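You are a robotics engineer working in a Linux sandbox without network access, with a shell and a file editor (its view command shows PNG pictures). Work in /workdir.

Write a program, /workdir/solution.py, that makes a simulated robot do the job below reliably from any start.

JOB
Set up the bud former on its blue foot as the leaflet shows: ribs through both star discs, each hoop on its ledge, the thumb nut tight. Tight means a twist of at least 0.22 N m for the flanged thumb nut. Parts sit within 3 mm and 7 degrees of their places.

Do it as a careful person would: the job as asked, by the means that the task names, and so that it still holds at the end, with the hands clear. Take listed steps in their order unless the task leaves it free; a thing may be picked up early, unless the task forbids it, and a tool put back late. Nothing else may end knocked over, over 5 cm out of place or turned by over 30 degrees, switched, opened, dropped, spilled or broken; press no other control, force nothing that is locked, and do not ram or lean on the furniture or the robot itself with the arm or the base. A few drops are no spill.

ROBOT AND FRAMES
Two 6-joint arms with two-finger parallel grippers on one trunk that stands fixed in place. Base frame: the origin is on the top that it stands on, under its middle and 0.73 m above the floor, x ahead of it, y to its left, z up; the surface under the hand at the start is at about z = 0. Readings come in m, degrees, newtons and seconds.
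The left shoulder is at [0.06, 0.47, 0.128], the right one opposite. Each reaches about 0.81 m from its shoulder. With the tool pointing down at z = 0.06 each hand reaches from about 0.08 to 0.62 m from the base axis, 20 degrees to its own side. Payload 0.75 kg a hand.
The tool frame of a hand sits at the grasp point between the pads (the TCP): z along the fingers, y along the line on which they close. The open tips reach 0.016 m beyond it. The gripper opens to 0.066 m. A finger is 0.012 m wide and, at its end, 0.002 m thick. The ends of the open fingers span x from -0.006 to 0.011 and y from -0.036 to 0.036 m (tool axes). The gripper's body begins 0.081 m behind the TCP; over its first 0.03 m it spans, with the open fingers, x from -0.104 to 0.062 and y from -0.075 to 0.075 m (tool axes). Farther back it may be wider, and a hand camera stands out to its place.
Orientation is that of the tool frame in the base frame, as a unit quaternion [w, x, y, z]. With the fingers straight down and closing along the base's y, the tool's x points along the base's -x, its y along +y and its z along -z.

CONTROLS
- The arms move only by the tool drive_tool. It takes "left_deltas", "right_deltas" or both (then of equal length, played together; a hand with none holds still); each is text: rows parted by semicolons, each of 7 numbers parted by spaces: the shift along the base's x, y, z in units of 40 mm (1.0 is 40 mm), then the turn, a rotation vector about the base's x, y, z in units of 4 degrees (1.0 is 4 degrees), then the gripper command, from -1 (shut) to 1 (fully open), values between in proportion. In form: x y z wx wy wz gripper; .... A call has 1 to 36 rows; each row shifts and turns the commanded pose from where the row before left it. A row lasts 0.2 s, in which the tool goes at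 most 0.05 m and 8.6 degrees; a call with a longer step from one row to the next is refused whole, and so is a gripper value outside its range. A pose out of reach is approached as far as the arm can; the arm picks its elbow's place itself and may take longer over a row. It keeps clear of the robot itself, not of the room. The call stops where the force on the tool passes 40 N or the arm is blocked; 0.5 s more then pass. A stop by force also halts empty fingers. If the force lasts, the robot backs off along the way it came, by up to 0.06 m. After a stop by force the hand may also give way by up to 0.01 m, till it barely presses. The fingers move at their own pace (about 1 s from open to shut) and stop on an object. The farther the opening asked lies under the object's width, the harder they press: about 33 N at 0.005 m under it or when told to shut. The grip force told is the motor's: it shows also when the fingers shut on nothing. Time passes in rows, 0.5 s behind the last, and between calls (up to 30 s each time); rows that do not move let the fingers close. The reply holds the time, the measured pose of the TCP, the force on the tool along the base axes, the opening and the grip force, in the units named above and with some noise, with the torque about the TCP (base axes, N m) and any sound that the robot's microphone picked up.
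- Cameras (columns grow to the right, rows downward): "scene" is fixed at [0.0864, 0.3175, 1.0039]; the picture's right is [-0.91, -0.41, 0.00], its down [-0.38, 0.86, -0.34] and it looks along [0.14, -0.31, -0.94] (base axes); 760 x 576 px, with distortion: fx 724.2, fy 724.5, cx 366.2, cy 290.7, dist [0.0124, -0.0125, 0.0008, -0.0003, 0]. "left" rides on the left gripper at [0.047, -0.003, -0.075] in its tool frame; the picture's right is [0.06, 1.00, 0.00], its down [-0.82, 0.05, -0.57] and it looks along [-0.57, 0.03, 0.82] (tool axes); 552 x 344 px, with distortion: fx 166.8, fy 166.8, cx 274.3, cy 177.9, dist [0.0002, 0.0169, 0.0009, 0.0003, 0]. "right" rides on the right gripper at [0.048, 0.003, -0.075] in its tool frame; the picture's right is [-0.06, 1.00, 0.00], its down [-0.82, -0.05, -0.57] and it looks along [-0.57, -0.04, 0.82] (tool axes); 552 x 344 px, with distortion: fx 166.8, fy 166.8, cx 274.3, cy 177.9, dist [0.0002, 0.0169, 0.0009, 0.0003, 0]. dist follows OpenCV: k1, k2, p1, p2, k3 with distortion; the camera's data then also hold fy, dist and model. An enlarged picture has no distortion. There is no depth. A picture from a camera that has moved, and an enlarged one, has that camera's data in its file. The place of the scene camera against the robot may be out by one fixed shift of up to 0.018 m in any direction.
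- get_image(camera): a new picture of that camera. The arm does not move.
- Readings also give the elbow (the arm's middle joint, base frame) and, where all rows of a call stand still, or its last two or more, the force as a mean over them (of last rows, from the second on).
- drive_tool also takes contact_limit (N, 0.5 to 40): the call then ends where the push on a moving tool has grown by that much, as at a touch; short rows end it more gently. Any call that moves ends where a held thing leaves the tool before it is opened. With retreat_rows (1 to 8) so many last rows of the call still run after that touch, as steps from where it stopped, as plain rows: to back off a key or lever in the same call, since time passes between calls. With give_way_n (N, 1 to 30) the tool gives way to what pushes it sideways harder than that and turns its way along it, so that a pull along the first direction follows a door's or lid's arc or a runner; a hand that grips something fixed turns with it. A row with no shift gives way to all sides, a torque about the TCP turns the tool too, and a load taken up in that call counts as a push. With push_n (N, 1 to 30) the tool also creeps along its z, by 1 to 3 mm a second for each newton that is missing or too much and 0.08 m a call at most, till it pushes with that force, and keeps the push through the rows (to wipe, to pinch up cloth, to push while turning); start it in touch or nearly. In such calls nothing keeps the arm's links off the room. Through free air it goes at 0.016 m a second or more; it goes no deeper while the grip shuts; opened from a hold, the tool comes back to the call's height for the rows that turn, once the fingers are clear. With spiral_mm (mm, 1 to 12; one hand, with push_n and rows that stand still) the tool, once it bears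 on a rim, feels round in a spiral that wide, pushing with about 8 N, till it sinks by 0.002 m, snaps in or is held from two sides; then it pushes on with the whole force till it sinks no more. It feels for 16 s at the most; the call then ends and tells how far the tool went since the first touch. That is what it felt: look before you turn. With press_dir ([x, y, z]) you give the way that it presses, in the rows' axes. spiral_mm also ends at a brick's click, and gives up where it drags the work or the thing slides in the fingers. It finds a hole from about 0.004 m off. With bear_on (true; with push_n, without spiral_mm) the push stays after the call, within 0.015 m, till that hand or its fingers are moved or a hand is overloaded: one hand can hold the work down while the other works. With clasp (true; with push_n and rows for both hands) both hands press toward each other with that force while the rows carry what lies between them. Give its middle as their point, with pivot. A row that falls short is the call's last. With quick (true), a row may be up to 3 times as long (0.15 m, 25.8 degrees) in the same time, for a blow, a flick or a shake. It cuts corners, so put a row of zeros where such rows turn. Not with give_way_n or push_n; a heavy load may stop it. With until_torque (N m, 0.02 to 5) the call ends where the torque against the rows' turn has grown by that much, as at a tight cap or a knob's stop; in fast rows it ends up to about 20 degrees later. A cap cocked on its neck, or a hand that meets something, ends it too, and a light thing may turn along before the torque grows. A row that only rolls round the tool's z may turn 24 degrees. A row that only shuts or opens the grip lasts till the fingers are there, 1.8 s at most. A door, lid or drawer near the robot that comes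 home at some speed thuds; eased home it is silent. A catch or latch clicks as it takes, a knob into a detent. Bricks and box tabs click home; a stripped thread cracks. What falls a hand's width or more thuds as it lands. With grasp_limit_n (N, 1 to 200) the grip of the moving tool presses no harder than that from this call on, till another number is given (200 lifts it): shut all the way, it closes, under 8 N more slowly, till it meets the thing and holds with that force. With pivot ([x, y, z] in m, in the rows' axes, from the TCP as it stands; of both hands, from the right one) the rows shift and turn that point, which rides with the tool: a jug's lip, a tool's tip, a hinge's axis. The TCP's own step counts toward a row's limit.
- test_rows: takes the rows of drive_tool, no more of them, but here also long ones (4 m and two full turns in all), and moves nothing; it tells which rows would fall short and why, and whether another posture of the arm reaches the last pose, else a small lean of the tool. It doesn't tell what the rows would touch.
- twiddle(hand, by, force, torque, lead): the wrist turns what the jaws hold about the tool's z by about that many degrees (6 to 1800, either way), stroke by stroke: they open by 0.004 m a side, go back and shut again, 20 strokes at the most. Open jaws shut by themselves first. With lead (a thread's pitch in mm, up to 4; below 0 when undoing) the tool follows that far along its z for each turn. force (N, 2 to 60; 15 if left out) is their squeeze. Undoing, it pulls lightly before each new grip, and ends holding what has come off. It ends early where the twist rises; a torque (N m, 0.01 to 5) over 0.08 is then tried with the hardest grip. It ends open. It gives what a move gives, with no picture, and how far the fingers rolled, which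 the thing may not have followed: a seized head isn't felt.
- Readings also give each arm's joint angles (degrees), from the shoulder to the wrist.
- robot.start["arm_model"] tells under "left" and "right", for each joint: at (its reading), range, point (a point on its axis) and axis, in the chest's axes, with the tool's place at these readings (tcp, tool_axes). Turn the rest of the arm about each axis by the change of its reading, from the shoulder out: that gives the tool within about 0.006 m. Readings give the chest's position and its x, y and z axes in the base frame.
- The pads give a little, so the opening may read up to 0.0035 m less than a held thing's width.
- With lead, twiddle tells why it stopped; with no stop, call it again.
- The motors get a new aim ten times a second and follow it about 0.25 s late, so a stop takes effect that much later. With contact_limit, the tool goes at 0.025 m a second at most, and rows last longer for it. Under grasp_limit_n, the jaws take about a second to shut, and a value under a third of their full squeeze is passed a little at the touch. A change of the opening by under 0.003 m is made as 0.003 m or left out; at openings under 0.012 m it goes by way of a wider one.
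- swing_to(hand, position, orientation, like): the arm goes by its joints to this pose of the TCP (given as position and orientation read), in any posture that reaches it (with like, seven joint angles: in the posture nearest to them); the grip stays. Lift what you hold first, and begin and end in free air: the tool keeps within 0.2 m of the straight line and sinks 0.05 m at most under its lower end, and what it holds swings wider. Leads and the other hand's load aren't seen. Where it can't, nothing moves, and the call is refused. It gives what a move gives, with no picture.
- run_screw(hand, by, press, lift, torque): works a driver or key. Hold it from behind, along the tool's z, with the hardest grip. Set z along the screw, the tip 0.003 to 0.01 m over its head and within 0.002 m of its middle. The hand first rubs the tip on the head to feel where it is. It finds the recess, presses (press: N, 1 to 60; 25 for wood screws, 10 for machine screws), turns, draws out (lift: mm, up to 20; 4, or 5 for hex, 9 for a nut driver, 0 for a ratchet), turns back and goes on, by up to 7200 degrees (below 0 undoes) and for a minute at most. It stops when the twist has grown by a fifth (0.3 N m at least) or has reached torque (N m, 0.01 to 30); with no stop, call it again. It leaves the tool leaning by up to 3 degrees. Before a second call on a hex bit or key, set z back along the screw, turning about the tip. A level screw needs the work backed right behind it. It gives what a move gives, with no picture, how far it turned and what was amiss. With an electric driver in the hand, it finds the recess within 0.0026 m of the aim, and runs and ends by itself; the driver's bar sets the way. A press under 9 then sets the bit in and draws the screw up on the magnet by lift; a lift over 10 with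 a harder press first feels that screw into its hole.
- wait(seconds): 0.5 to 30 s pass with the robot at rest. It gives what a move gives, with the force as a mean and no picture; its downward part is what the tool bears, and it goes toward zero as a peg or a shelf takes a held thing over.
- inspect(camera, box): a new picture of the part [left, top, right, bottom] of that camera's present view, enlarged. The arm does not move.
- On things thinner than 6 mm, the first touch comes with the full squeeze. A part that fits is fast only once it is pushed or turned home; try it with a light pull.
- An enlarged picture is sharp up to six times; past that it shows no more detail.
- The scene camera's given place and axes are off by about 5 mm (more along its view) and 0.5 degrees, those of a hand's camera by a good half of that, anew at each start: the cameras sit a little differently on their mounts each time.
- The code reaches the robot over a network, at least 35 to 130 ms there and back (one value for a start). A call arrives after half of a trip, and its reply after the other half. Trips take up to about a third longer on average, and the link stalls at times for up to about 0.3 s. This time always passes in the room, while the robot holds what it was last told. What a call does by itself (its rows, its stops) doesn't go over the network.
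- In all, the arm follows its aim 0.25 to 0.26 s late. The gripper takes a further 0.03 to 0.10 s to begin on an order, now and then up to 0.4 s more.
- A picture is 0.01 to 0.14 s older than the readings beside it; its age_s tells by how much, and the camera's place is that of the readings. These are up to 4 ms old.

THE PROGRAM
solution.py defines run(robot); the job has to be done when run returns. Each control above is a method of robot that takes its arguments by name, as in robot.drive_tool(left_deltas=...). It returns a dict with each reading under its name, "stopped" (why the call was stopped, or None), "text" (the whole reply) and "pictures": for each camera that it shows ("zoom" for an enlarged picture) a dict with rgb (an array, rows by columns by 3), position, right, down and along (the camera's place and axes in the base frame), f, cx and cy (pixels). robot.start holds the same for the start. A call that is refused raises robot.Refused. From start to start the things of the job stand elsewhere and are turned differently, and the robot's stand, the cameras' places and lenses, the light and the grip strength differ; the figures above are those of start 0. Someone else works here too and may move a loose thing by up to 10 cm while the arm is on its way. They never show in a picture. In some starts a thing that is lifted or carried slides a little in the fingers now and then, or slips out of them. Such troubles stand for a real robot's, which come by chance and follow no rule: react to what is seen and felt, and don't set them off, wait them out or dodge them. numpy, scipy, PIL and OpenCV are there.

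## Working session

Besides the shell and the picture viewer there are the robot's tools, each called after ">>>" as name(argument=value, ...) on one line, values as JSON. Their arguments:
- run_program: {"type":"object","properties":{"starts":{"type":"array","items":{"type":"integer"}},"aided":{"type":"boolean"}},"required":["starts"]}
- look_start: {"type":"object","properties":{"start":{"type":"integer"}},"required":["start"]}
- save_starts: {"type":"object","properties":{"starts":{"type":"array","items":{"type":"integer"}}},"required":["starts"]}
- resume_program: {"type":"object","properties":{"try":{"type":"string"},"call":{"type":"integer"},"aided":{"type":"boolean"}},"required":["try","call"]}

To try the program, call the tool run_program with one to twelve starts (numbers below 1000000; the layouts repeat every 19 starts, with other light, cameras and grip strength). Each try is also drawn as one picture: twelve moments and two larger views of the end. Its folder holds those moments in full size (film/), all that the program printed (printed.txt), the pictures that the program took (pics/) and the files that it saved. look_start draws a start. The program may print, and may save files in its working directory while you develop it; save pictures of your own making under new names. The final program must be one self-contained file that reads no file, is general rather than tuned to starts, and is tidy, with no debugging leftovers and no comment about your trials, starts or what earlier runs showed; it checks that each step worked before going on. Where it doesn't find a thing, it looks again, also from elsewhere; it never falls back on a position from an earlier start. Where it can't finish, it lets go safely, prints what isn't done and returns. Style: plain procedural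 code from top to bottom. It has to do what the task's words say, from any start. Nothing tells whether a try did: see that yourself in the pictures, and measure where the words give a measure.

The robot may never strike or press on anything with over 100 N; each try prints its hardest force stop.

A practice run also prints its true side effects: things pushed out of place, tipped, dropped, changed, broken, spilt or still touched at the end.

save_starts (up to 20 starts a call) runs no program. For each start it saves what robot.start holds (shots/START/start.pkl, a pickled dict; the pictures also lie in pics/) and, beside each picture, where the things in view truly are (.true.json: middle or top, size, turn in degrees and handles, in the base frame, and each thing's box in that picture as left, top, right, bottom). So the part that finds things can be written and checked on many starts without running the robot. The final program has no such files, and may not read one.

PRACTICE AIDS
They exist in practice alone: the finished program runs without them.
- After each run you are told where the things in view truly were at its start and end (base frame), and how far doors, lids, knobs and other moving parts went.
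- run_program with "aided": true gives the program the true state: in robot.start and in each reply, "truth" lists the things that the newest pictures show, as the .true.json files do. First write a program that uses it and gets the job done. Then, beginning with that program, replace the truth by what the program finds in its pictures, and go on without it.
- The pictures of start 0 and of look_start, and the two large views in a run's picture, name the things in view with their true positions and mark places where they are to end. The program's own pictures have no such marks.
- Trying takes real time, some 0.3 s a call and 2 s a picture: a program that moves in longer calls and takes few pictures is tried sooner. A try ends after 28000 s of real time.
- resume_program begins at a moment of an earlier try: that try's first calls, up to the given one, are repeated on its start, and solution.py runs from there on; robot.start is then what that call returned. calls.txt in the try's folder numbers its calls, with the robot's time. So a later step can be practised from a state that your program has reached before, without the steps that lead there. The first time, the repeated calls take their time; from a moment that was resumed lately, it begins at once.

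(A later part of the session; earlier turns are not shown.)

```bash
cd /workdir && cat src/d_arm.py src/e_move.py src/f_look.py
```

```text
# ---------------------------------------------------------------- the arms' geometry

# Joints: the waist's azimuth, the upper arm's lean, the elbow's bend, and the wrist's roll, pitch and twist.
LOWEST = np.array([-125, -40, 14, -150, 16, -163])
HIGHEST = np.array([125, 78, 152, 150, 122, 163])
FRICTION = np.array([0.19, 0.67, 0.3, 0.2, 0.27, 0.25])
SAG = np.array([0, -0.95, -0.45, -0.4, -0.15, 0])
AIM_DOUBT = np.diag(np.square([8, 8, 10, 1.5, 1.5, 1.5]))
FULL_OPENING = 66.0
FINGERTIPS = np.array([2.5, 0, 16])


def finger_shape(side):
    cuts = [prism(np.array([(x0, y0), (x1, y0), (x1, y1), (x0, y1)]) * (1, side), z, z)
            for x0, x1, y0, y1, z in ((-2.6, 7.6, 0, 1.7, 16), (-19.5, 16.4, 4.8, 21.8, -29.4), (-31, 31, 7, 30, -48), (-31, 31, 9, 31, -81))]
    return shape([np.vstack(cuts[:2]), np.vstack(cuts[1:])], 3)


FINGERS = {side: finger_shape(side) for side in (1, -1)}
GRIPPER = shape([block(-108, 66, -79, 79, -135, -77), block(-55, 55, -55, 55, -235, -135)], 6)
FOREARM = shape([block(-50, 50, -50, 50, -330, 30)], 8)

state = {}
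arms = {}
things = {}
fixtures = {}


def make_arm(model, chest):
    """An arm's size, and its calibration: joint offsets, the camera's offset on its mount, and the joints' sag."""
    point, tcp = np.array(model["point"]) * 1000, np.array(model["tcp"]) * 1000
    return dict(shoulder=point[1] + np.array(chest) * 1000, upper=norm(point[3] - point[1]), fore=norm(point[5] - point[3]),
                hand=norm(tcp - point[5]), cal=np.zeros(16), grip=1.0, load=None, hold=SAME, doubt=AIM_DOUBT, tips=[])


def links(arm, q):
    """Poses of the forearm at the wrist and of the tool."""
    elbow = pose(arm["shoulder"], (0, 0, q[0])) @ pose(turn=(0, q[1], 0)) @ pose((0, 0, arm["upper"]), (0, q[2], 0))
    wrist = elbow @ pose((0, 0, arm["fore"]), (0, 0, q[3]))
    return wrist, wrist @ pose(turn=(0, q[4], 0)) @ pose((0, 0, arm["hand"]), (0, 0, q[5]))


def joints_for(arm, T):
    """Elbow-up joint angles that put the tool at T; the arm is stretched where T is out of reach."""
    d = T[:3, 3] - arm["hand"] * T[:3, 2] - arm["shoulder"]
    a, b = arm["upper"], arm["fore"]
    c = min(max(norm(d), 50), a + b - 1e-3)
    bend = np.degrees(np.arccos((c * c - a * a - b * b) / (2 * a * b)))
    lean = np.degrees(np.arccos(unit(d)[2]) - np.arccos((a * a + c * c - b * b) / (2 * a * c)))
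    W = (spin(azimuth(d)) @ pose(turn=(0, lean + bend, 0)))[:3, :3].T @ T[:3, :3]
    return np.array([azimuth(d), lean, bend, azimuth(W[:, 2]), tilt_of(W), azimuth(W[2] * (-1, 1, 0))])


def leverage(q):
    """How hard the arm's weight pulls on each joint, as a share of the most that it can."""
    lean, fore, roll, pitch = np.radians([q[1], q[1] + q[2], q[3], q[4]])
    return np.array([0, np.sin(lean), np.sin(fore), -np.sin(fore) * np.sin(roll) * np.sin(pitch),
                     np.sin(fore) * np.cos(roll) * np.cos(pitch) + np.cos(fore) * np.sin(pitch), 0])


def joint_errors(cal, q):
    """How far the joints truly are from what their motors read: a fixed offset and a sag under weight."""
    return cal[:6] + np.r_[0, cal[12:], 0] * leverage(q)


def tool_at(arm, q):
    """Where the tool truly is when the motors read q."""
    return links(arm, q + joint_errors(arm["cal"], q))[1]


def joints_to(arm, T):
    """What the motors must read for the tool to be truly at T."""
    q = joints_for(arm, T)
    return q - joint_errors(arm["cal"], q - arm["cal"][:6])


def strain(arm, q):
    """How awkward a posture is; endless beyond the joints' ranges or with the elbow out to the side of the table."""
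    spare = np.minimum(q - LOWEST, HIGHEST - q)
    sideways = arm["upper"] * np.sin(np.radians(q[1] - 11)) * np.sin(np.radians(q[0])) * np.sign(arm["shoulder"][1])
    return np.inf if spare.min() < 0 or sideways > 60 else np.exp(-spare / 12).sum() + (q[3] / 120) ** 2


def solids(arm, q, opening):
    wrist, tool = links(arm, q + joint_errors(arm["cal"], q))
    return [(body, tool @ pose((0, side * opening / 2, 0))) for side, body in FINGERS.items()] + [(GRIPPER, tool), (FOREARM, wrist)]


# ---------------------------------------------------------------- moving the arms

class Trouble(Exception):
    """A step did not come out as it should."""


def other(hand):
    return "right" if hand == "left" else "left"


def read_pose(hand):
    w, x, y, z = state["readings"][hand + "_orientation"]
    return pose(np.array(state["readings"][hand + "_position"]) * 1000, Rotation.from_quat([x, y, z, w]).as_rotvec(degrees=True))


def joints_now(hand):
    return joints_for(arms[hand], read_pose(hand))


def tool_pose(hand):
    return tool_at(arms[hand], joints_now(hand))


def opening_now(hand):
    return state["readings"][hand + "_grip_width"] * 1000


def play(hand, steps, **options):
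    """Drive the hand by the steps, one row each."""
    arm = arms[hand]
    for first in range(0, len(steps), 36):
        rows = ["%.5f %.5f %.5f %.5f %.5f %.5f %.3f" % (*s[:3] / 40, *s[3:] / 4, arm["grip"]) for s in steps[first:first + 36]]
        reply = state["robot"].drive_tool(**{hand + "_deltas": "; ".join(rows)}, **options)
        state["readings"].update(reply)
        if reply["stopped"]:
            arm.update(aim=read_pose(hand), doubt=AIM_DOUBT)
            raise Trouble(f"the {hand} hand was stopped: {reply['stopped']}")


def drive(hand, path, **options):
    """Command the motors through the joint angles of the path."""
    arm, steps = arms[hand], []
    for q in path:
        T = links(arm, q)[1]
        step, arm["aim"] = gap(arm["aim"], T), T
        count = int(max(norm(step[:3]) / 45, norm(step[3:]) / 8)) + 1
        steps += [step / count] * count
    play(hand, steps, **options)


def lag(q, way):
    """How far each motor trails its command in a posture while it turns that way, by weight and by friction."""
    load = leverage(q)
    sag = SAG * (load + (0, 0.85 * load[2], 0, 0, 0, 0))
    return sag + way * FRICTION * (1 + 0.55 * np.abs(sag))


def forget_aim(hand):
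    """Where the command is not known, take it that the arm rests just behind it."""
    q = joints_now(hand)
    arms[hand].update(aim=links(arms[hand], q + lag(q, 0))[1], doubt=AIM_DOUBT)


def correct_aim(hand, goal, moved):
    """After a move in free air, what the moving joints missed tells where the command really is."""
    arm, q = arms[hand], joints_now(hand)
    miss, T = (q - goal)[moved], links(arm, q)[1]
    H = np.transpose([10 * (joints_for(arm, pose(d[:3]) @ T @ pose(turn=d[3:])) - q) for d in np.eye(6) / 10])[moved]
    P = arm["doubt"] + 0.002 * AIM_DOUBT
    gain = P @ H.T @ np.linalg.inv(H @ P @ H.T + (0.04 + max(np.abs(miss).max() - 1, 0) ** 2) * np.eye(len(H)))
    fix = gain @ miss
    arm.update(aim=pose(fix[:3]) @ arm["aim"] @ pose(turn=fix[3:]), doubt=P - gain @ H @ P)


def follow(hand, path, free=True):
    """Follow the path and come to rest at its end. Each joint is led by as much as it trails its command."""
    ways, before = np.clip(np.diff(path, axis=0) / 0.025, -1, 1), joints_now(hand)
    rows = [q + lag(q, way) for q, way in zip(path[1:], ways)]
    drive(hand, rows + [rows[-1]] * 2 + [path[-1] + lag(path[-1], 0)])
    moved = (np.abs(ways[-4:].mean(0)) == 1) & (np.abs(joints_now(hand) - before) > 0.5)
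    if free and moved.any():
        correct_aim(hand, path[-1], moved)


def line(hand, A, B, pace):
    step = gap(A, B)
    count = int(max(norm(step[:3]) / pace, norm(step[3:]) / 3)) + 1
    return [joints_to(arms[hand], nudged(A, step * k / count)) for k in range(count + 1)]


def glide(hand, T, pace=6, free=True):
    """Move the tool straight to T by pace millimetres a row."""
    follow(hand, line(hand, tool_pose(hand), T, pace), free)


def land(hand, T, within, way, point=(0, 0, 0)):
    """Glide to T. The joints stick in short moves, so after a miss at the given point of the tool, back off and return."""
    for tries_left in range(5, -1, -1):
        glide(hand, T, 3)
        miss = apply(inv(T) @ tool_pose(hand), point) - point
        log("land", miss, gap(T, tool_pose(hand))[3:])
        if (np.abs(miss) < within).all() or not tries_left:
            return
        glide(hand, pose(-9 * way) @ T, 4, False)


def set_jaws(hand, opening):
    arms[hand]["grip"] = np.clip(2 * opening / FULL_OPENING - 1, -1, 1)
    play(hand, [np.zeros(6)])


def body_of(name):
    return KINDS[things[name]["kind"]]["body"]


def bodies(without=()):
    """Shape and pose of each part whose place is known, those in a hand included."""
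    for hand, arm in arms.items():
        if arm["load"]:
            things[arm["load"]]["T"] = tool_pose(hand) @ arm["hold"]
    return [(body_of(name), t["T"]) for name, t in things.items() if t["T"] is not None and name not in without]


def obstacles(hand, without=(), other_hand=True):
    """Points on all that the hand must not touch."""
    solid = [*bodies([*without, arms[hand]["load"]]), *fixtures.values()]
    if other_hand:
        solid += solids(arms[other(hand)], joints_now(other(hand)), opening_now(other(hand)))
    return np.vstack([apply(T, body["skin"]) for body, T in solid])


def room(hand, q, cloud):
    """The clearance of the hand and its load in a posture."""
    arm = arms[hand]
    load = [(KINDS[things[arm["load"]]["kind"]]["hull"], tool_at(arm, q) @ arm["hold"])] if arm["load"] else []
    return clearance(load + solids(arm, q, opening_now(hand)), cloud)


def spaced(arm, stops, pace):
    """Joint angles through the stops, about pace millimetres apart at the hand."""
    path = [stops[0]]
    for a, b in zip(stops, stops[1:]):
        places = [tool_at(arm, q) for q in np.linspace(a, b, 5)]
        steps = np.array([gap(A, B) for A, B in zip(places, places[1:])])
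        length = max(norm(steps[:, :3]).sum(), 4 * norm(steps[:, 3:]).sum(), 4 * np.abs(b - a).max())
        path += list(np.linspace(a, b, int(length / pace) + 2)[1:])
    return path


def raised(arm, q, shift):
    """A posture with the hand shifted as far as the arm reaches."""
    T = pose(shift) @ tool_at(arm, q)
    wrist = T[:3, 3] - arm["hand"] * T[:3, 2] - arm["shoulder"]
    high = joints_to(arm, pose(unit(wrist) * min(0, 590 - norm(wrist))) @ T)
    high[5] = q[5] + wrap(high[5] - q[5])
    return np.clip(high, LOWEST + 1, HIGHEST - 1)


def route(hand, goal):
    """Postures on a way to the goal that keeps clear of everything. Branches grow from both ends, upward at first."""
    arm, start, cloud, rng = arms[hand], joints_now(hand), obstacles(hand), np.random.default_rng(0)
    ends = [(room(hand, q, cloud), tool_at(arm, q)) for q in (start, goal)]

    def clear(q, margin):
        away = [(space, gap(T, tool_at(arm, q))) for space, T in ends]
        needed = min(margin, *[space - 1.5 + 0.12 * max(norm(d[:3]) + norm(d[3:]) - 20, 0) for space, d in away])
        return (strain(arm, q) < np.inf or np.abs(q - start).max() < 8) and room(hand, q, cloud) >= needed

    def joined(a, b, margin):
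        return all(clear(q, margin) for q in rng.permutation(spaced(arm, [a, b], 12)))

    for margin in (20, 12, 7):
        trees = [[start]], [[goal]]
        for k in range(240):
            tree, branch = trees[k % 2], trees[k % 2][0]
            if k < 12:
                q = raised(arm, branch[0], (0, 0, (0, 30, 60, 100, 150, 200)[k // 2]))
            else:
                branch = tree[rng.integers(len(tree))]
                q = raised(arm, branch[-1], rng.uniform((-70, -70, 0), (70, 70, 110))) + rng.normal(0, (0, 0, 0, 8, 8, 15)) * (k // 2 % 3)
            if joined(branch[-1], q, margin):
                tree.append(branch + [q] * (k > 1))
                for far in sorted(trees[1 - k % 2], key=lambda b: norm(b[-1] - q))[:7]:
                    if joined(q, far[-1], margin):
                        return (tree[-1] + far[::-1])[::-1 if k % 2 else 1]
    raise Trouble(f"no free way for the {hand} hand")


def travel(hand, goal):
    """Go to a posture by a free way, slowly at its two ends."""
    path = spaced(arms[hand], route(hand, goal), 7)
    picked, k = [], 0
    while k < len(path) - 1:
        picked.append(path[k])
        k += min(4, 1 + min(k, len(path) - k - 1) // 5)
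    follow(hand, picked + [goal])
    if np.abs(joints_now(hand) - goal).max() > 1.5:
        forget_aim(hand)


def park(hand):
    """Bring the hand to rest high above its own side of the table."""
    arm = arms[hand]
    goal = joints_to(arm, pose(arm["shoulder"] + (290, 0, 120), (0, 165, 0)))
    if np.abs(goal - joints_now(hand)).max() > 5:
        travel(hand, goal)


# ---------------------------------------------------------------- cameras and calibration

def eye_pose(arm, q, cal):
    return links(arm, q + joint_errors(cal, q))[1] @ pose(cal[6:9], cal[9:12]) @ arm["mount"]


def picture(camera, points, margin=0):
    """A new view, enlarged to the points and a margin of millimetres round them."""
    whole = dict(state["lenses"][camera])
    if camera in arms:
        whole["T"] = eye_pose(arms[camera], joints_now(camera), arms[camera]["cal"])
    size = np.array(whole["rgb"].shape[1::-1])
    points = np.vstack([np.array(points) + margin * s * whole["T"][:3, k] for s in (-1, 1) for k in (0, 1)])
    uv = np.clip(project(whole, points), 0, size)
    span = np.round(size * np.clip((np.ptp(uv, axis=0) / size).max(), 1 / 6, 1))
    corner = np.clip(np.round((uv.min(0) + uv.max(0) - span) / 2), 0, size - span)
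    view = make_view(state["robot"].inspect(camera=camera, box=[int(v) for v in [*corner, *corner + span]])["pictures"]["zoom"])
    view["fingers"] = [b for hand in arms for b in solids(arms[hand], joints_now(hand), opening_now(hand))[:2 if hand == camera else 4]]
    if camera in arms:
        arm = arms[camera]
        view["q"] = joints_for(arm, view["T"] @ inv(arm["mount"]))
        view["T"] = eye_pose(arm, view["q"], arm["cal"])
    else:
        view["T"] = whole["T"]
    return view


def sight_fingers(hand):
    """Note where the camera sees the point between its own fingertips."""
    arm, T = arms[hand], tool_pose(hand)
    view = dict(picture(hand, apply(T, block(-15, 15, -45, 45, -10, 18))), fingers=())
    parts = [(body, pose((0, side * (opening_now(hand) + 1) / 2, 0))) for side, body in FINGERS.items()]
    T, share, _ = match(view, parts, [T], 40, (3, 3, 3, 0.3, 0.3, 0.3))
    log("tips", share, apply(inv(tool_pose(hand)) @ T, FINGERTIPS) - FINGERTIPS)
    if share > 0.75:
        arm["tips"].append(apply(arm["mount"] @ inv(view["T"]) @ T, FINGERTIPS))


def calibrate(hand, view, T, cov):
    """Add a sighting of the foot, and fit both arms' calibration and the foot's place to all sightings so far."""
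    cov = cov + np.diag(np.square([0.3, 0.3, 0.3, 0.08, 0.08, 0.08]))
    state["sightings"].append((hand, view["q"], inv(view["T"]) @ T, np.linalg.cholesky(np.linalg.inv(cov)).T))
    spread = np.tile([3, 1, 1, 4, 3, 3, 3, 3, 3, 0.3, 0.3, 0.3, 0.4, 0.4, 0.4, 0.6], 2)
    F = things["foot"]["T"]

    def misses(x):
        foot, cal = pose((x[32], x[33], 0), (0, 0, x[34])), dict(zip(arms, (x[:16], x[16:32])))
        each = [weight @ gap(foot, eye_pose(arms[h], q, cal[h]) @ seen) for h, q, seen, weight in state["sightings"]]
        each += [apply(pose(cal[h][6:9], cal[h][9:12]), tips) - FINGERTIPS for h in arms for tips in arms[h]["tips"]]
        return np.concatenate([x[:32] / spread, (x[32:34] - F[:2, 3]) / 100] + [m / (1 + m @ m / 25) ** 0.25 for m in each])

    x = least_squares(misses, np.r_[arms["left"]["cal"], arms["right"]["cal"], F[:2, 3], azimuth(F[:3, 0])], max_nfev=8).x
    arms["left"]["cal"], arms["right"]["cal"], things["foot"]["T"] = x[:16], x[16:32], pose((x[32], x[33], 0), (0, 0, x[34]))
    view["T"] = eye_pose(arms[hand], view["q"], arms[hand]["cal"])
    log("cal", hand, len(state["sightings"]), x[32:], gap(things["foot"]["T"], view["T"] @ state["sightings"][-1][2]), arms[hand]["cal"])


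def vantage(hand, target, distance, turn=0, tilt=40, roll=0):
    """A free posture whose camera looks at the target about as asked: turned from the arm's own side, and tilted."""
    arm, cloud, options = arms[hand], obstacles(hand), []
    for far, a, b in product((1, 1.15, 1.3), range(-60, 61, 20), (-20, -10, 0, 10, 20, 30)):
        gaze = spin(azimuth(target - arm["shoulder"]) + turn + a) @ pose(turn=(0, 180 - tilt - b, 0))
        T = pose(target) @ gaze @ spin(roll) @ pose((0, 0, -far * distance), (0, 10, 0)) @ pose(-arm["mount"][:3, 3])
        q = joints_to(arm, T)
        options.append((strain(arm, q) + 8 * (far - 1) + abs(a) / 30 + abs(b) / 15, q))
    for cost, q in sorted(options, key=lambda o: o[0]):
        if cost < np.inf and room(hand, q, cloud) > 25:
            return q
    raise Trouble(f"the {hand} hand finds no place to look from")


def table_grid(spacing):
    """Places on that part of the table where the parts of the kit may lie."""
    back = fixtures["leaflet"][1][0, 3]
    return np.array([(x, y, 0) for x in np.arange(spacing / 2, back + 40, spacing) for y in np.arange(spacing / 2 - 320, 520, spacing)])


def sight_foot_roughly(hand):
    """The first sighting, while the hand's true direction is unknown: the foot is the large blue patch."""
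    F = things["foot"]["T"]
    view = picture(hand, [F[:3, 3]], 170)
    red, green, blue = cv2.GaussianBlur(view["rgb"], (0, 0), 2).astype(np.float32).transpose(2, 0, 1)
    mask = ((blue > 1.25 * red + 5) & (blue > green)).astype(np.float32)
    places = table_grid(6)
    plate = np.array([(x, y, PLATE_TOP) for r in (30, 50, 68) for x, y in circle(r, 12)])
    cover = sample(mask, project(view, places[:, None] + plate)).mean(1)
    place = places[cover >= 0.9 * cover.max()].mean(0)
    poses = [pose(place + far * unit(place - view["T"][:3, 3]), (0, 0, azimuth(F[:3, 0]) + a))
             for far in (-30, -15, 0, 15, 30) for a in range(-20, 21, 5)]
    T, share, _ = match(view, [(body_of("foot"), SAME)], poses, 25, (20, 20, 20, 5, 5, 5), keep=6)
    if not state["sightings"] and cover.max() > 0.3:
        things["foot"]["T"] = pose(place, (0, 0, azimuth(T[:3, 0])))
    return view, T, share


def calibrate_hand(hand):
    """Look at the foot from several sides, since the readings are off by some degrees. Returns the views."""
    foot, views = [(body_of("foot"), SAME)], []
    set_jaws(hand, FULL_OPENING)
    for turn, tilt, roll in 2 * [(0, 30, 0), (45, 40, 0), (45, 40, 45), (0, 60, 0), (-45, 40, -45), (-45, 40, 0), (0, 30, 60), (0, 30, -60)]:
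        F = things["foot"]["T"]
        travel(hand, vantage(hand, F[:3, 3] + 50 * Z, 290 if views else 400, turn, tilt, roll))
        sight_fingers(hand)
        if views:
            view = picture(hand, [F[:3, 3] + 10 * Z, F[:3, 3] + 110 * Z], 80)
            T, share, _ = match(view, foot, [F @ spin(a) for a in (-4, -2, 0, 2, 4)], 60, (12, 12, 12, 3, 3, 3), keep=5)
        else:
            view, T, share = sight_foot_roughly(hand)
        keep("cal", view, share=share, T=T)
        if share > 0.5:
            calibrate(hand, view, *fit([view], foot, T, (20, 20, 20, 5, 5, 5), (), (3, 2, 2))[::2])
            views.append(view)
        if len(views) == 7:
            return views
    raise Trouble(f"the {hand} camera does not find the foot")
```

```bash
cd /workdir && cat src/g_find.py src/h_plan.py
```

```text
# ---------------------------------------------------------------- finding the parts

MAP_PIXEL = 1.25


def find_leaflet(view):
    poses = [pose((540, y, 0), (0, 0, a)) for y in (-100, 0, 100) for a in range(-12, 13, 2)]
    T, share, _ = match(view, [(LEAFLET, SAME)], poses, 70, (50, 60, 3, 0.5, 0.5, 6))
    log("leaflet", T[:3, 3], share)
    return pose((T[0, 3] - 10, T[1, 3], 0), (0, 0, azimuth(T[:3, 0]))) if share > 0.4 else None


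def top_view(views, middle, half, level, rise, dark):
    """The views laid flat on a level with their edges averaged, and where a part's middle, rise higher, may be."""
    lens = dict(position=(middle + (level + 5000) * Z) / 1000, right=X, down=-Y, along=-Z, f=5000 / MAP_PIXEL, cx=half, cy=half)
    u, v = np.meshgrid(*2 * [MAP_PIXEL * np.arange(-half, half + 1)])
    grid = middle + np.dstack([u, -v, np.full(u.shape, level)])
    total, count = np.zeros((9, *u.shape), np.float32), np.full(u.shape, 0.3, np.float32)
    for view in views:
        free = np.full(view["rgb"].shape[:2], 255, np.uint8)
        for (body, T), part in product(view["fingers"][:2], (slice(0, 16), slice(16, 32))):
            cv2.fillConvexPoly(free, cv2.convexHull(project(view, apply(T, body["corners"][part])).astype(np.int32)), 0)
        uv = project(view, grid)
        free = cv2.erode(sample(free, uv), np.ones((15, 15), np.uint8))
        x, y, w, h = cv2.boundingRect(free)
        if w and h:
            crop = np.s_[..., y:y + h, x:x + w]
            flat = make_view(dict(lens, rgb=sample(cv2.GaussianBlur(view["rgb"], (0, 0), 0.8), uv[y:y + h, x:x + w])))
            red, seen = flat["rgb"][..., 0], free[crop] > 0
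            total[crop] += np.array([*edge_maps(flat, 1.2), red < 0.8 * np.median(red[seen])]) * seen
            count[crop] += seen
    top = make_view(dict(lens, rgb=np.dstack(3 * [200 + 30 * (total[8] / count) ** 2])))
    top["maps", 1.2] = total[:8] / count + (2 * edge_maps(top, 2) if dark else 0)
    return top, ~taken(grid + rise * Z) * (cv2.blur(total[8] / count, (11, 11)) if dark else 1)


def taken(points):
    """Which of the points lie within something known, behind the robot or behind the leaflet."""
    solid = [(KINDS[t["kind"]]["hull"], t["T"]) for t in things.values() if t["T"] is not None and "hoop" not in t["kind"]]
    out = (points[..., 0] < 0) | (apply(inv(fixtures["leaflet"][1]), points)[..., 0] > 0)
    for body, T in [*solid, *fixtures.values()]:
        near = norm(points - apply(T, body["middle"])) < body["radius"]
        for planes in body["planes"]:
            out[near] |= (apply(inv(T), points[near]) @ planes[:, :3].T + planes[:, 3]).max(1) < 0
    return out


def candidates(kind, views, middle, reach):
    """Free places where the outline of a part at rest suits the views best."""
    body, reach, found = KINDS[kind]["body"], int(reach / MAP_PIXEL), []
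    for level, rests in KINDS[kind]["rests"].items():
        top, weight = top_view(views, middle, reach + 64, level, apply(rests[0], body["middle"])[2] - level, "sleeve" in kind)
        poses, best = [pose(middle) @ R for R in rests], []
        for T in slide(top, [(body, SAME)], poses, reach, blur=1.2, keep=60, most=120, weight=weight[64:-64, 64:-64]):
            if all(norm(apply(T, body["middle"]) - apply(B, body["middle"])) > 8 for B in best):
                best.append(T)
        found += best[:4]
    return found


def weigh(views, parts, T, spread):
    """Fit the parts to all views. They differ a little in their errors, so each one judges the result on its own."""
    T = fit(views, parts, T, spread, bodies(), (6, 4, 3, 2))[0]
    counts = [len(seen_edges(v, [(b, T @ P) for b, P in parts], [*bodies(), *v["fingers"]])[0]) for v in views]
    shares = [n * match(v, parts, [T], 9, (2, 2, 1, 0.2, 0.2, 0.2), bodies(), 1)[1] for v, n in zip(views, counts) if n]
    return T, sum(shares) / (sum(counts) + 10)


def identify(names, views, middle, reach):
    """Give each of these parts the free place that the views bear out best, if any does."""
    fits = [(name, *weigh(views, [(body_of(name), SAME)], T, (4, 4, 1, 1, 1, 6)))
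            for name in names for T in candidates(things[name]["kind"], views, middle, reach)]
    for name, T, share in sorted(fits, key=lambda f: -f[2]):
        log("cand", name, T[:3, 3], share)
        if things[name]["T"] is None and share > 0.62 and not taken(apply(T, [body_of(name)["middle"]]))[0]:
            things[name]["T"] = T


def identify_rack(views, middle, reach):
    """The rack looks much the same turned round or a place farther on; the ribs in it tell."""
    rib = body_of(RIBS[0])
    parts = [(body_of("rack"), SAME)] + [(rib, pose((0, k * RACK_PITCH, 0))) for k in range(8)]
    poses = [T @ inv(RACK_MIDDLE) @ spin(a) @ RACK_MIDDLE for T in candidates("rack", views, middle, reach) for a in (0, 180)]
    fits = [fit(views, parts, T, (4, 4, 1, 0.3, 0.3, 2), bodies(), (6, 4, 3, 2)) for T in poses]
    T = max(fits, key=lambda f: f[1], default=[SAME])[0]
    shares = [weigh(views, [(rib, SAME)], T @ pose((0, k * RACK_PITCH, 0)), (1, 1, 1, 0.3, 0.3, 0.3))[1] for k in range(-2, 10)]
    means = np.convolve(shares, np.full(8, 1 / 8), "valid")
    log("rack", np.array(shares))
    for name, (_, place) in zip(["rack", *RIBS], parts if means.max() > 0.55 else ()):
        things[name]["T"] = T @ pose((0, (means.argmax() - 2) * RACK_PITCH, 0)) @ place


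def refine_leaflet(views):
    parts, rough = [(LEAFLET, SAME)], fixtures["leaflet"][1]
    fits = [fit(views, parts, rough @ pose((x, y, 0)), (5, 10, 1, 0.5, 0.5, 2)) for x in range(-18, 37, 6) for y in (-12, 0, 12)]
    T, share = weigh(views, parts, max(fits, key=lambda f: f[1])[0], (5, 10, 1, 0.5, 0.5, 2))
    log("leaflet", rough[:3, 3], T[:3, 3], share)
    if share > 0.6:
        fixtures["leaflet"] = LEAFLET, T


def add_stand(name, first, second, pieces):
    """A stand that reaches from under one part to under another."""
    if things[first]["T"] is not None and things[second]["T"] is not None:
        a, b = things[first]["T"][:3, 3], things[second]["T"][:3, 3]
        fixtures[name] = shape(pieces(norm(b - a)), 1), pose(a * (1, 1, 0), (0, 0, azimuth(b - a)))


def peg_board(length):
    return [block(-42, length + 42, -32, 32, 0, 12)] + [rod(5, 12, 32, 12) + k * length / 3 * X for k in (1, 2)]


def hoop_rails(length):
    return [block(-78, length + 68, y0, y1, 0, top) for y0, y1, top in ((-30, 30, 12), (-26, -17, 27.5), (17, 26, 27.5))]


def identify_all(views):
    middle, reach = np.array([290.0, 100.0, 0.0]), 420
    if things["rack"]["T"] is None:
        refine_leaflet(views)
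        identify_rack(views, middle, reach)
    for group in (("wide disc", "narrow disc", *HOOPS), ("short sleeve", "long sleeve", "nut")):
        identify([name for name in group if things[name]["T"] is None], views, middle, reach)
        add_stand("board", "wide disc", "narrow disc", peg_board)
        add_stand("rails", "large hoop", "middle hoop", hoop_rails)


def survey_views(hand, places):
    views = []
    for place in places:
        try:
            travel(hand, vantage(hand, place, 380, 0, 10))
        except Trouble:
            continue
        views.append(picture(hand, [place], 150))
        keep("survey", views[-1])
    return views


def survey_places(hand, shift=0):
    """A round over the hand's half of the table."""
    rows = (-20, -200) if hand == "right" else (150, 350)
    return [np.array([x + shift, y + shift, 0.0]) for y, order in zip(rows, (1, -1)) for x in (130, 300, 450)[::order]]


def survey():
    """Calibrate both hands on the foot, and find all the parts."""
    things["foot"]["T"], views = pose((320, 0, 0)), []
    for hand in arms:
        park(hand)
    for hand in ("right", "left"):
        calibrate_hand(hand)
        views += [(hand, view) for view in survey_views(hand, survey_places(hand))]
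        park(hand)
    for hand, view in views:
        view["T"] = eye_pose(arms[hand], view["q"], arms[hand]["cal"])
    del fixtures["unseen"]
    identify_all([view for _, view in views])


def start_up(robot):
    start = robot.start
    state.update(robot=robot, readings=dict(start), sightings=[], lenses={c: make_view(p) for c, p in start["pictures"].items()})
    for hand in ("left", "right"):
        arm = arms[hand] = make_arm(start["arm_model"][hand], start["chest position"])
        arm.update(aim=read_pose(hand), mount=inv(read_pose(hand)) @ state["lenses"][hand]["T"])
        fixtures[hand + " base"] = shape([rod(110, 0, 25), rod(70, 25, 170)], 6), pose(arm["shoulder"] * (1, 1, 0))
    for name in [*KINDS, *RIBS]:
        if name != "rib":
            things[name] = dict(kind="rib" if name.startswith("rib") else name, T=None, seat=None)
    fixtures["pole"] = shape([rod(50, 0, 70), rod(30, 70, 600)], 5), SAME
    fixtures["other work"] = shape([block(170, 700, -800, -330, 0, 110)], 8), SAME
    fixtures["other leaflet"] = LEAFLET, pose((470, -560, 0))
    fixtures["unseen"] = shape([block(40, 540, -330, 440, 0, 165)], 8), SAME
    leaflet = find_leaflet(state["lenses"]["scene"])
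    fixtures["leaflet"] = LEAFLET, pose((470, 0, 0)) if leaflet is None else leaflet


# ---------------------------------------------------------------- choosing a hand and a grasp

def jaws_for(width):
    return min(width + (10 if width < 10 else 14), FULL_OPENING)


def seats(name):
    """The poses that a part may take in the former, in the foot's frame."""
    kind = things[name]["kind"]
    if kind == "rib":
        used = [azimuth(t["seat"][:3, 0]) for t in things.values() if t["kind"] == "rib" and t["seat"] is not None]
        turns = [spin(a) for a in range(0, 360, 45) if all(abs(wrap(a - b)) > 20 for b in used)]
    elif "hoop" in kind:
        turns = [spin(a + 22.5) for a in range(0, 360, 45)]
    else:
        turns = [S for S in KINDS[kind]["turns"] if S[2, 2] > 0]
    return [pose((0, 0, SEAT_HEIGHTS[kind])) @ S for S in turns]


def way_in(kind, seat, drop):
    """Poses of a part on its way to its seat, or to where it is let go to slide down the rest of the rod."""
    if kind == "rib":
        return [seat @ pose(shift) for shift in ((36, 0, 18), (0, 0, 18), (0, 0, 0))]
    return [pose((0, 0, z)) @ seat for z in np.linspace(ROD_TOP + 14 - seat[2, 3], drop, 5)]


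def pick_lane(P, width):
    """Poses of the tool with the jaws' opening, in to a grasp and up with the part."""
    return [(P @ pose((0, 0, -back)), jaws_for(width)) for back in (0, 50, 25, 12)] + [(pose((0, 0, z)) @ P, width) for z in (0, 30)]


def place_lane(way, G, width):
    """Poses of the tool with the jaws' opening, along a part's way and back from it."""
    return [(way[-1] @ G @ pose((0, 0, -back)), jaws_for(width)) for back in (0, 45, 20)] + [(T @ G, width) for T in way]


def lane_strain(hand, lane):
    arm, total, first = arms[hand], 0, None
    for T, _ in lane:
        q = joints_to(arm, T)
        first = q if first is None else first
        total = max(total, strain(arm, q) if np.abs(q - first).max() < 60 else np.inf)
        if total == np.inf:
            break
    return total


def lane_crowding(hand, lane, cloud):
    least = 40
    for T, opening in lane:
        least = min(least, clearance(solids(arms[hand], joints_to(arms[hand], T), opening), cloud))
        if least < 1:
            return np.inf
    return 4 * np.exp(-least / 3)


def best_lane(hand, options, clouds):
    """The cheapest of the (cost, lane, name, result) options, with the arm's strain and the lack of room counted in."""
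    best = np.inf, None
    for cost, lane, name, result in sorted(((c + lane_strain(hand, lane), lane, *rest) for c, lane, *rest in options), key=lambda o: o[0]):
        if cost >= best[0]:
            break
        best = min(best, (cost + lane_crowding(hand, lane, clouds[name]), result), key=lambda b: b[0])
    return best


def best_pick(hand, names, G, width, clouds):
    turns = KINDS[things[names[0]]["kind"]]["turns"]
    return best_lane(hand, [(0, pick_lane(things[n]["T"] @ S @ G, width), n, (n, S)) for n in names for S in turns], clouds)


def best_place(hand, name, G, width, clouds, goals):
    kind, F = things[name]["kind"], things["foot"]["T"]
    drops = (0, 8, 16, 24, 32, 44) if kind not in ("rib", "nut") else (0,)
    return best_lane(hand, [((drop / 16) ** 2, place_lane(way_in(kind, F @ seat, drop), G, width), name, (seat, drop))
                            for seat in goals for drop in drops], clouds)


def make_plan(names, goals):
    """Which hand takes which of these like parts, and how, to bring it to one of the goals; None if neither can."""
    best = dict(cost=np.inf)
    for hand in arms:
        clouds = {name: obstacles(hand, [name], False) for name in names}
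        for cost, width, G in sorted(KINDS[things[names[0]]["kind"]]["grasps"], key=lambda g: g[0]):
            if cost < best["cost"]:
                placing, place = best_place(hand, names[0], G, width, clouds, goals)
                picking, pick = best_pick(hand, names, G, width, clouds) if cost + placing < best["cost"] else (np.inf, None)
                if cost + placing + picking < best["cost"]:
                    best = dict(cost=cost + placing + picking, hand=hand, name=pick[0], turn=pick[1], grasp=G, width=width,
                                seat=place[0], drop=place[1], parts=(cost, picking, placing))
    return best if best["cost"] < np.inf else None
```

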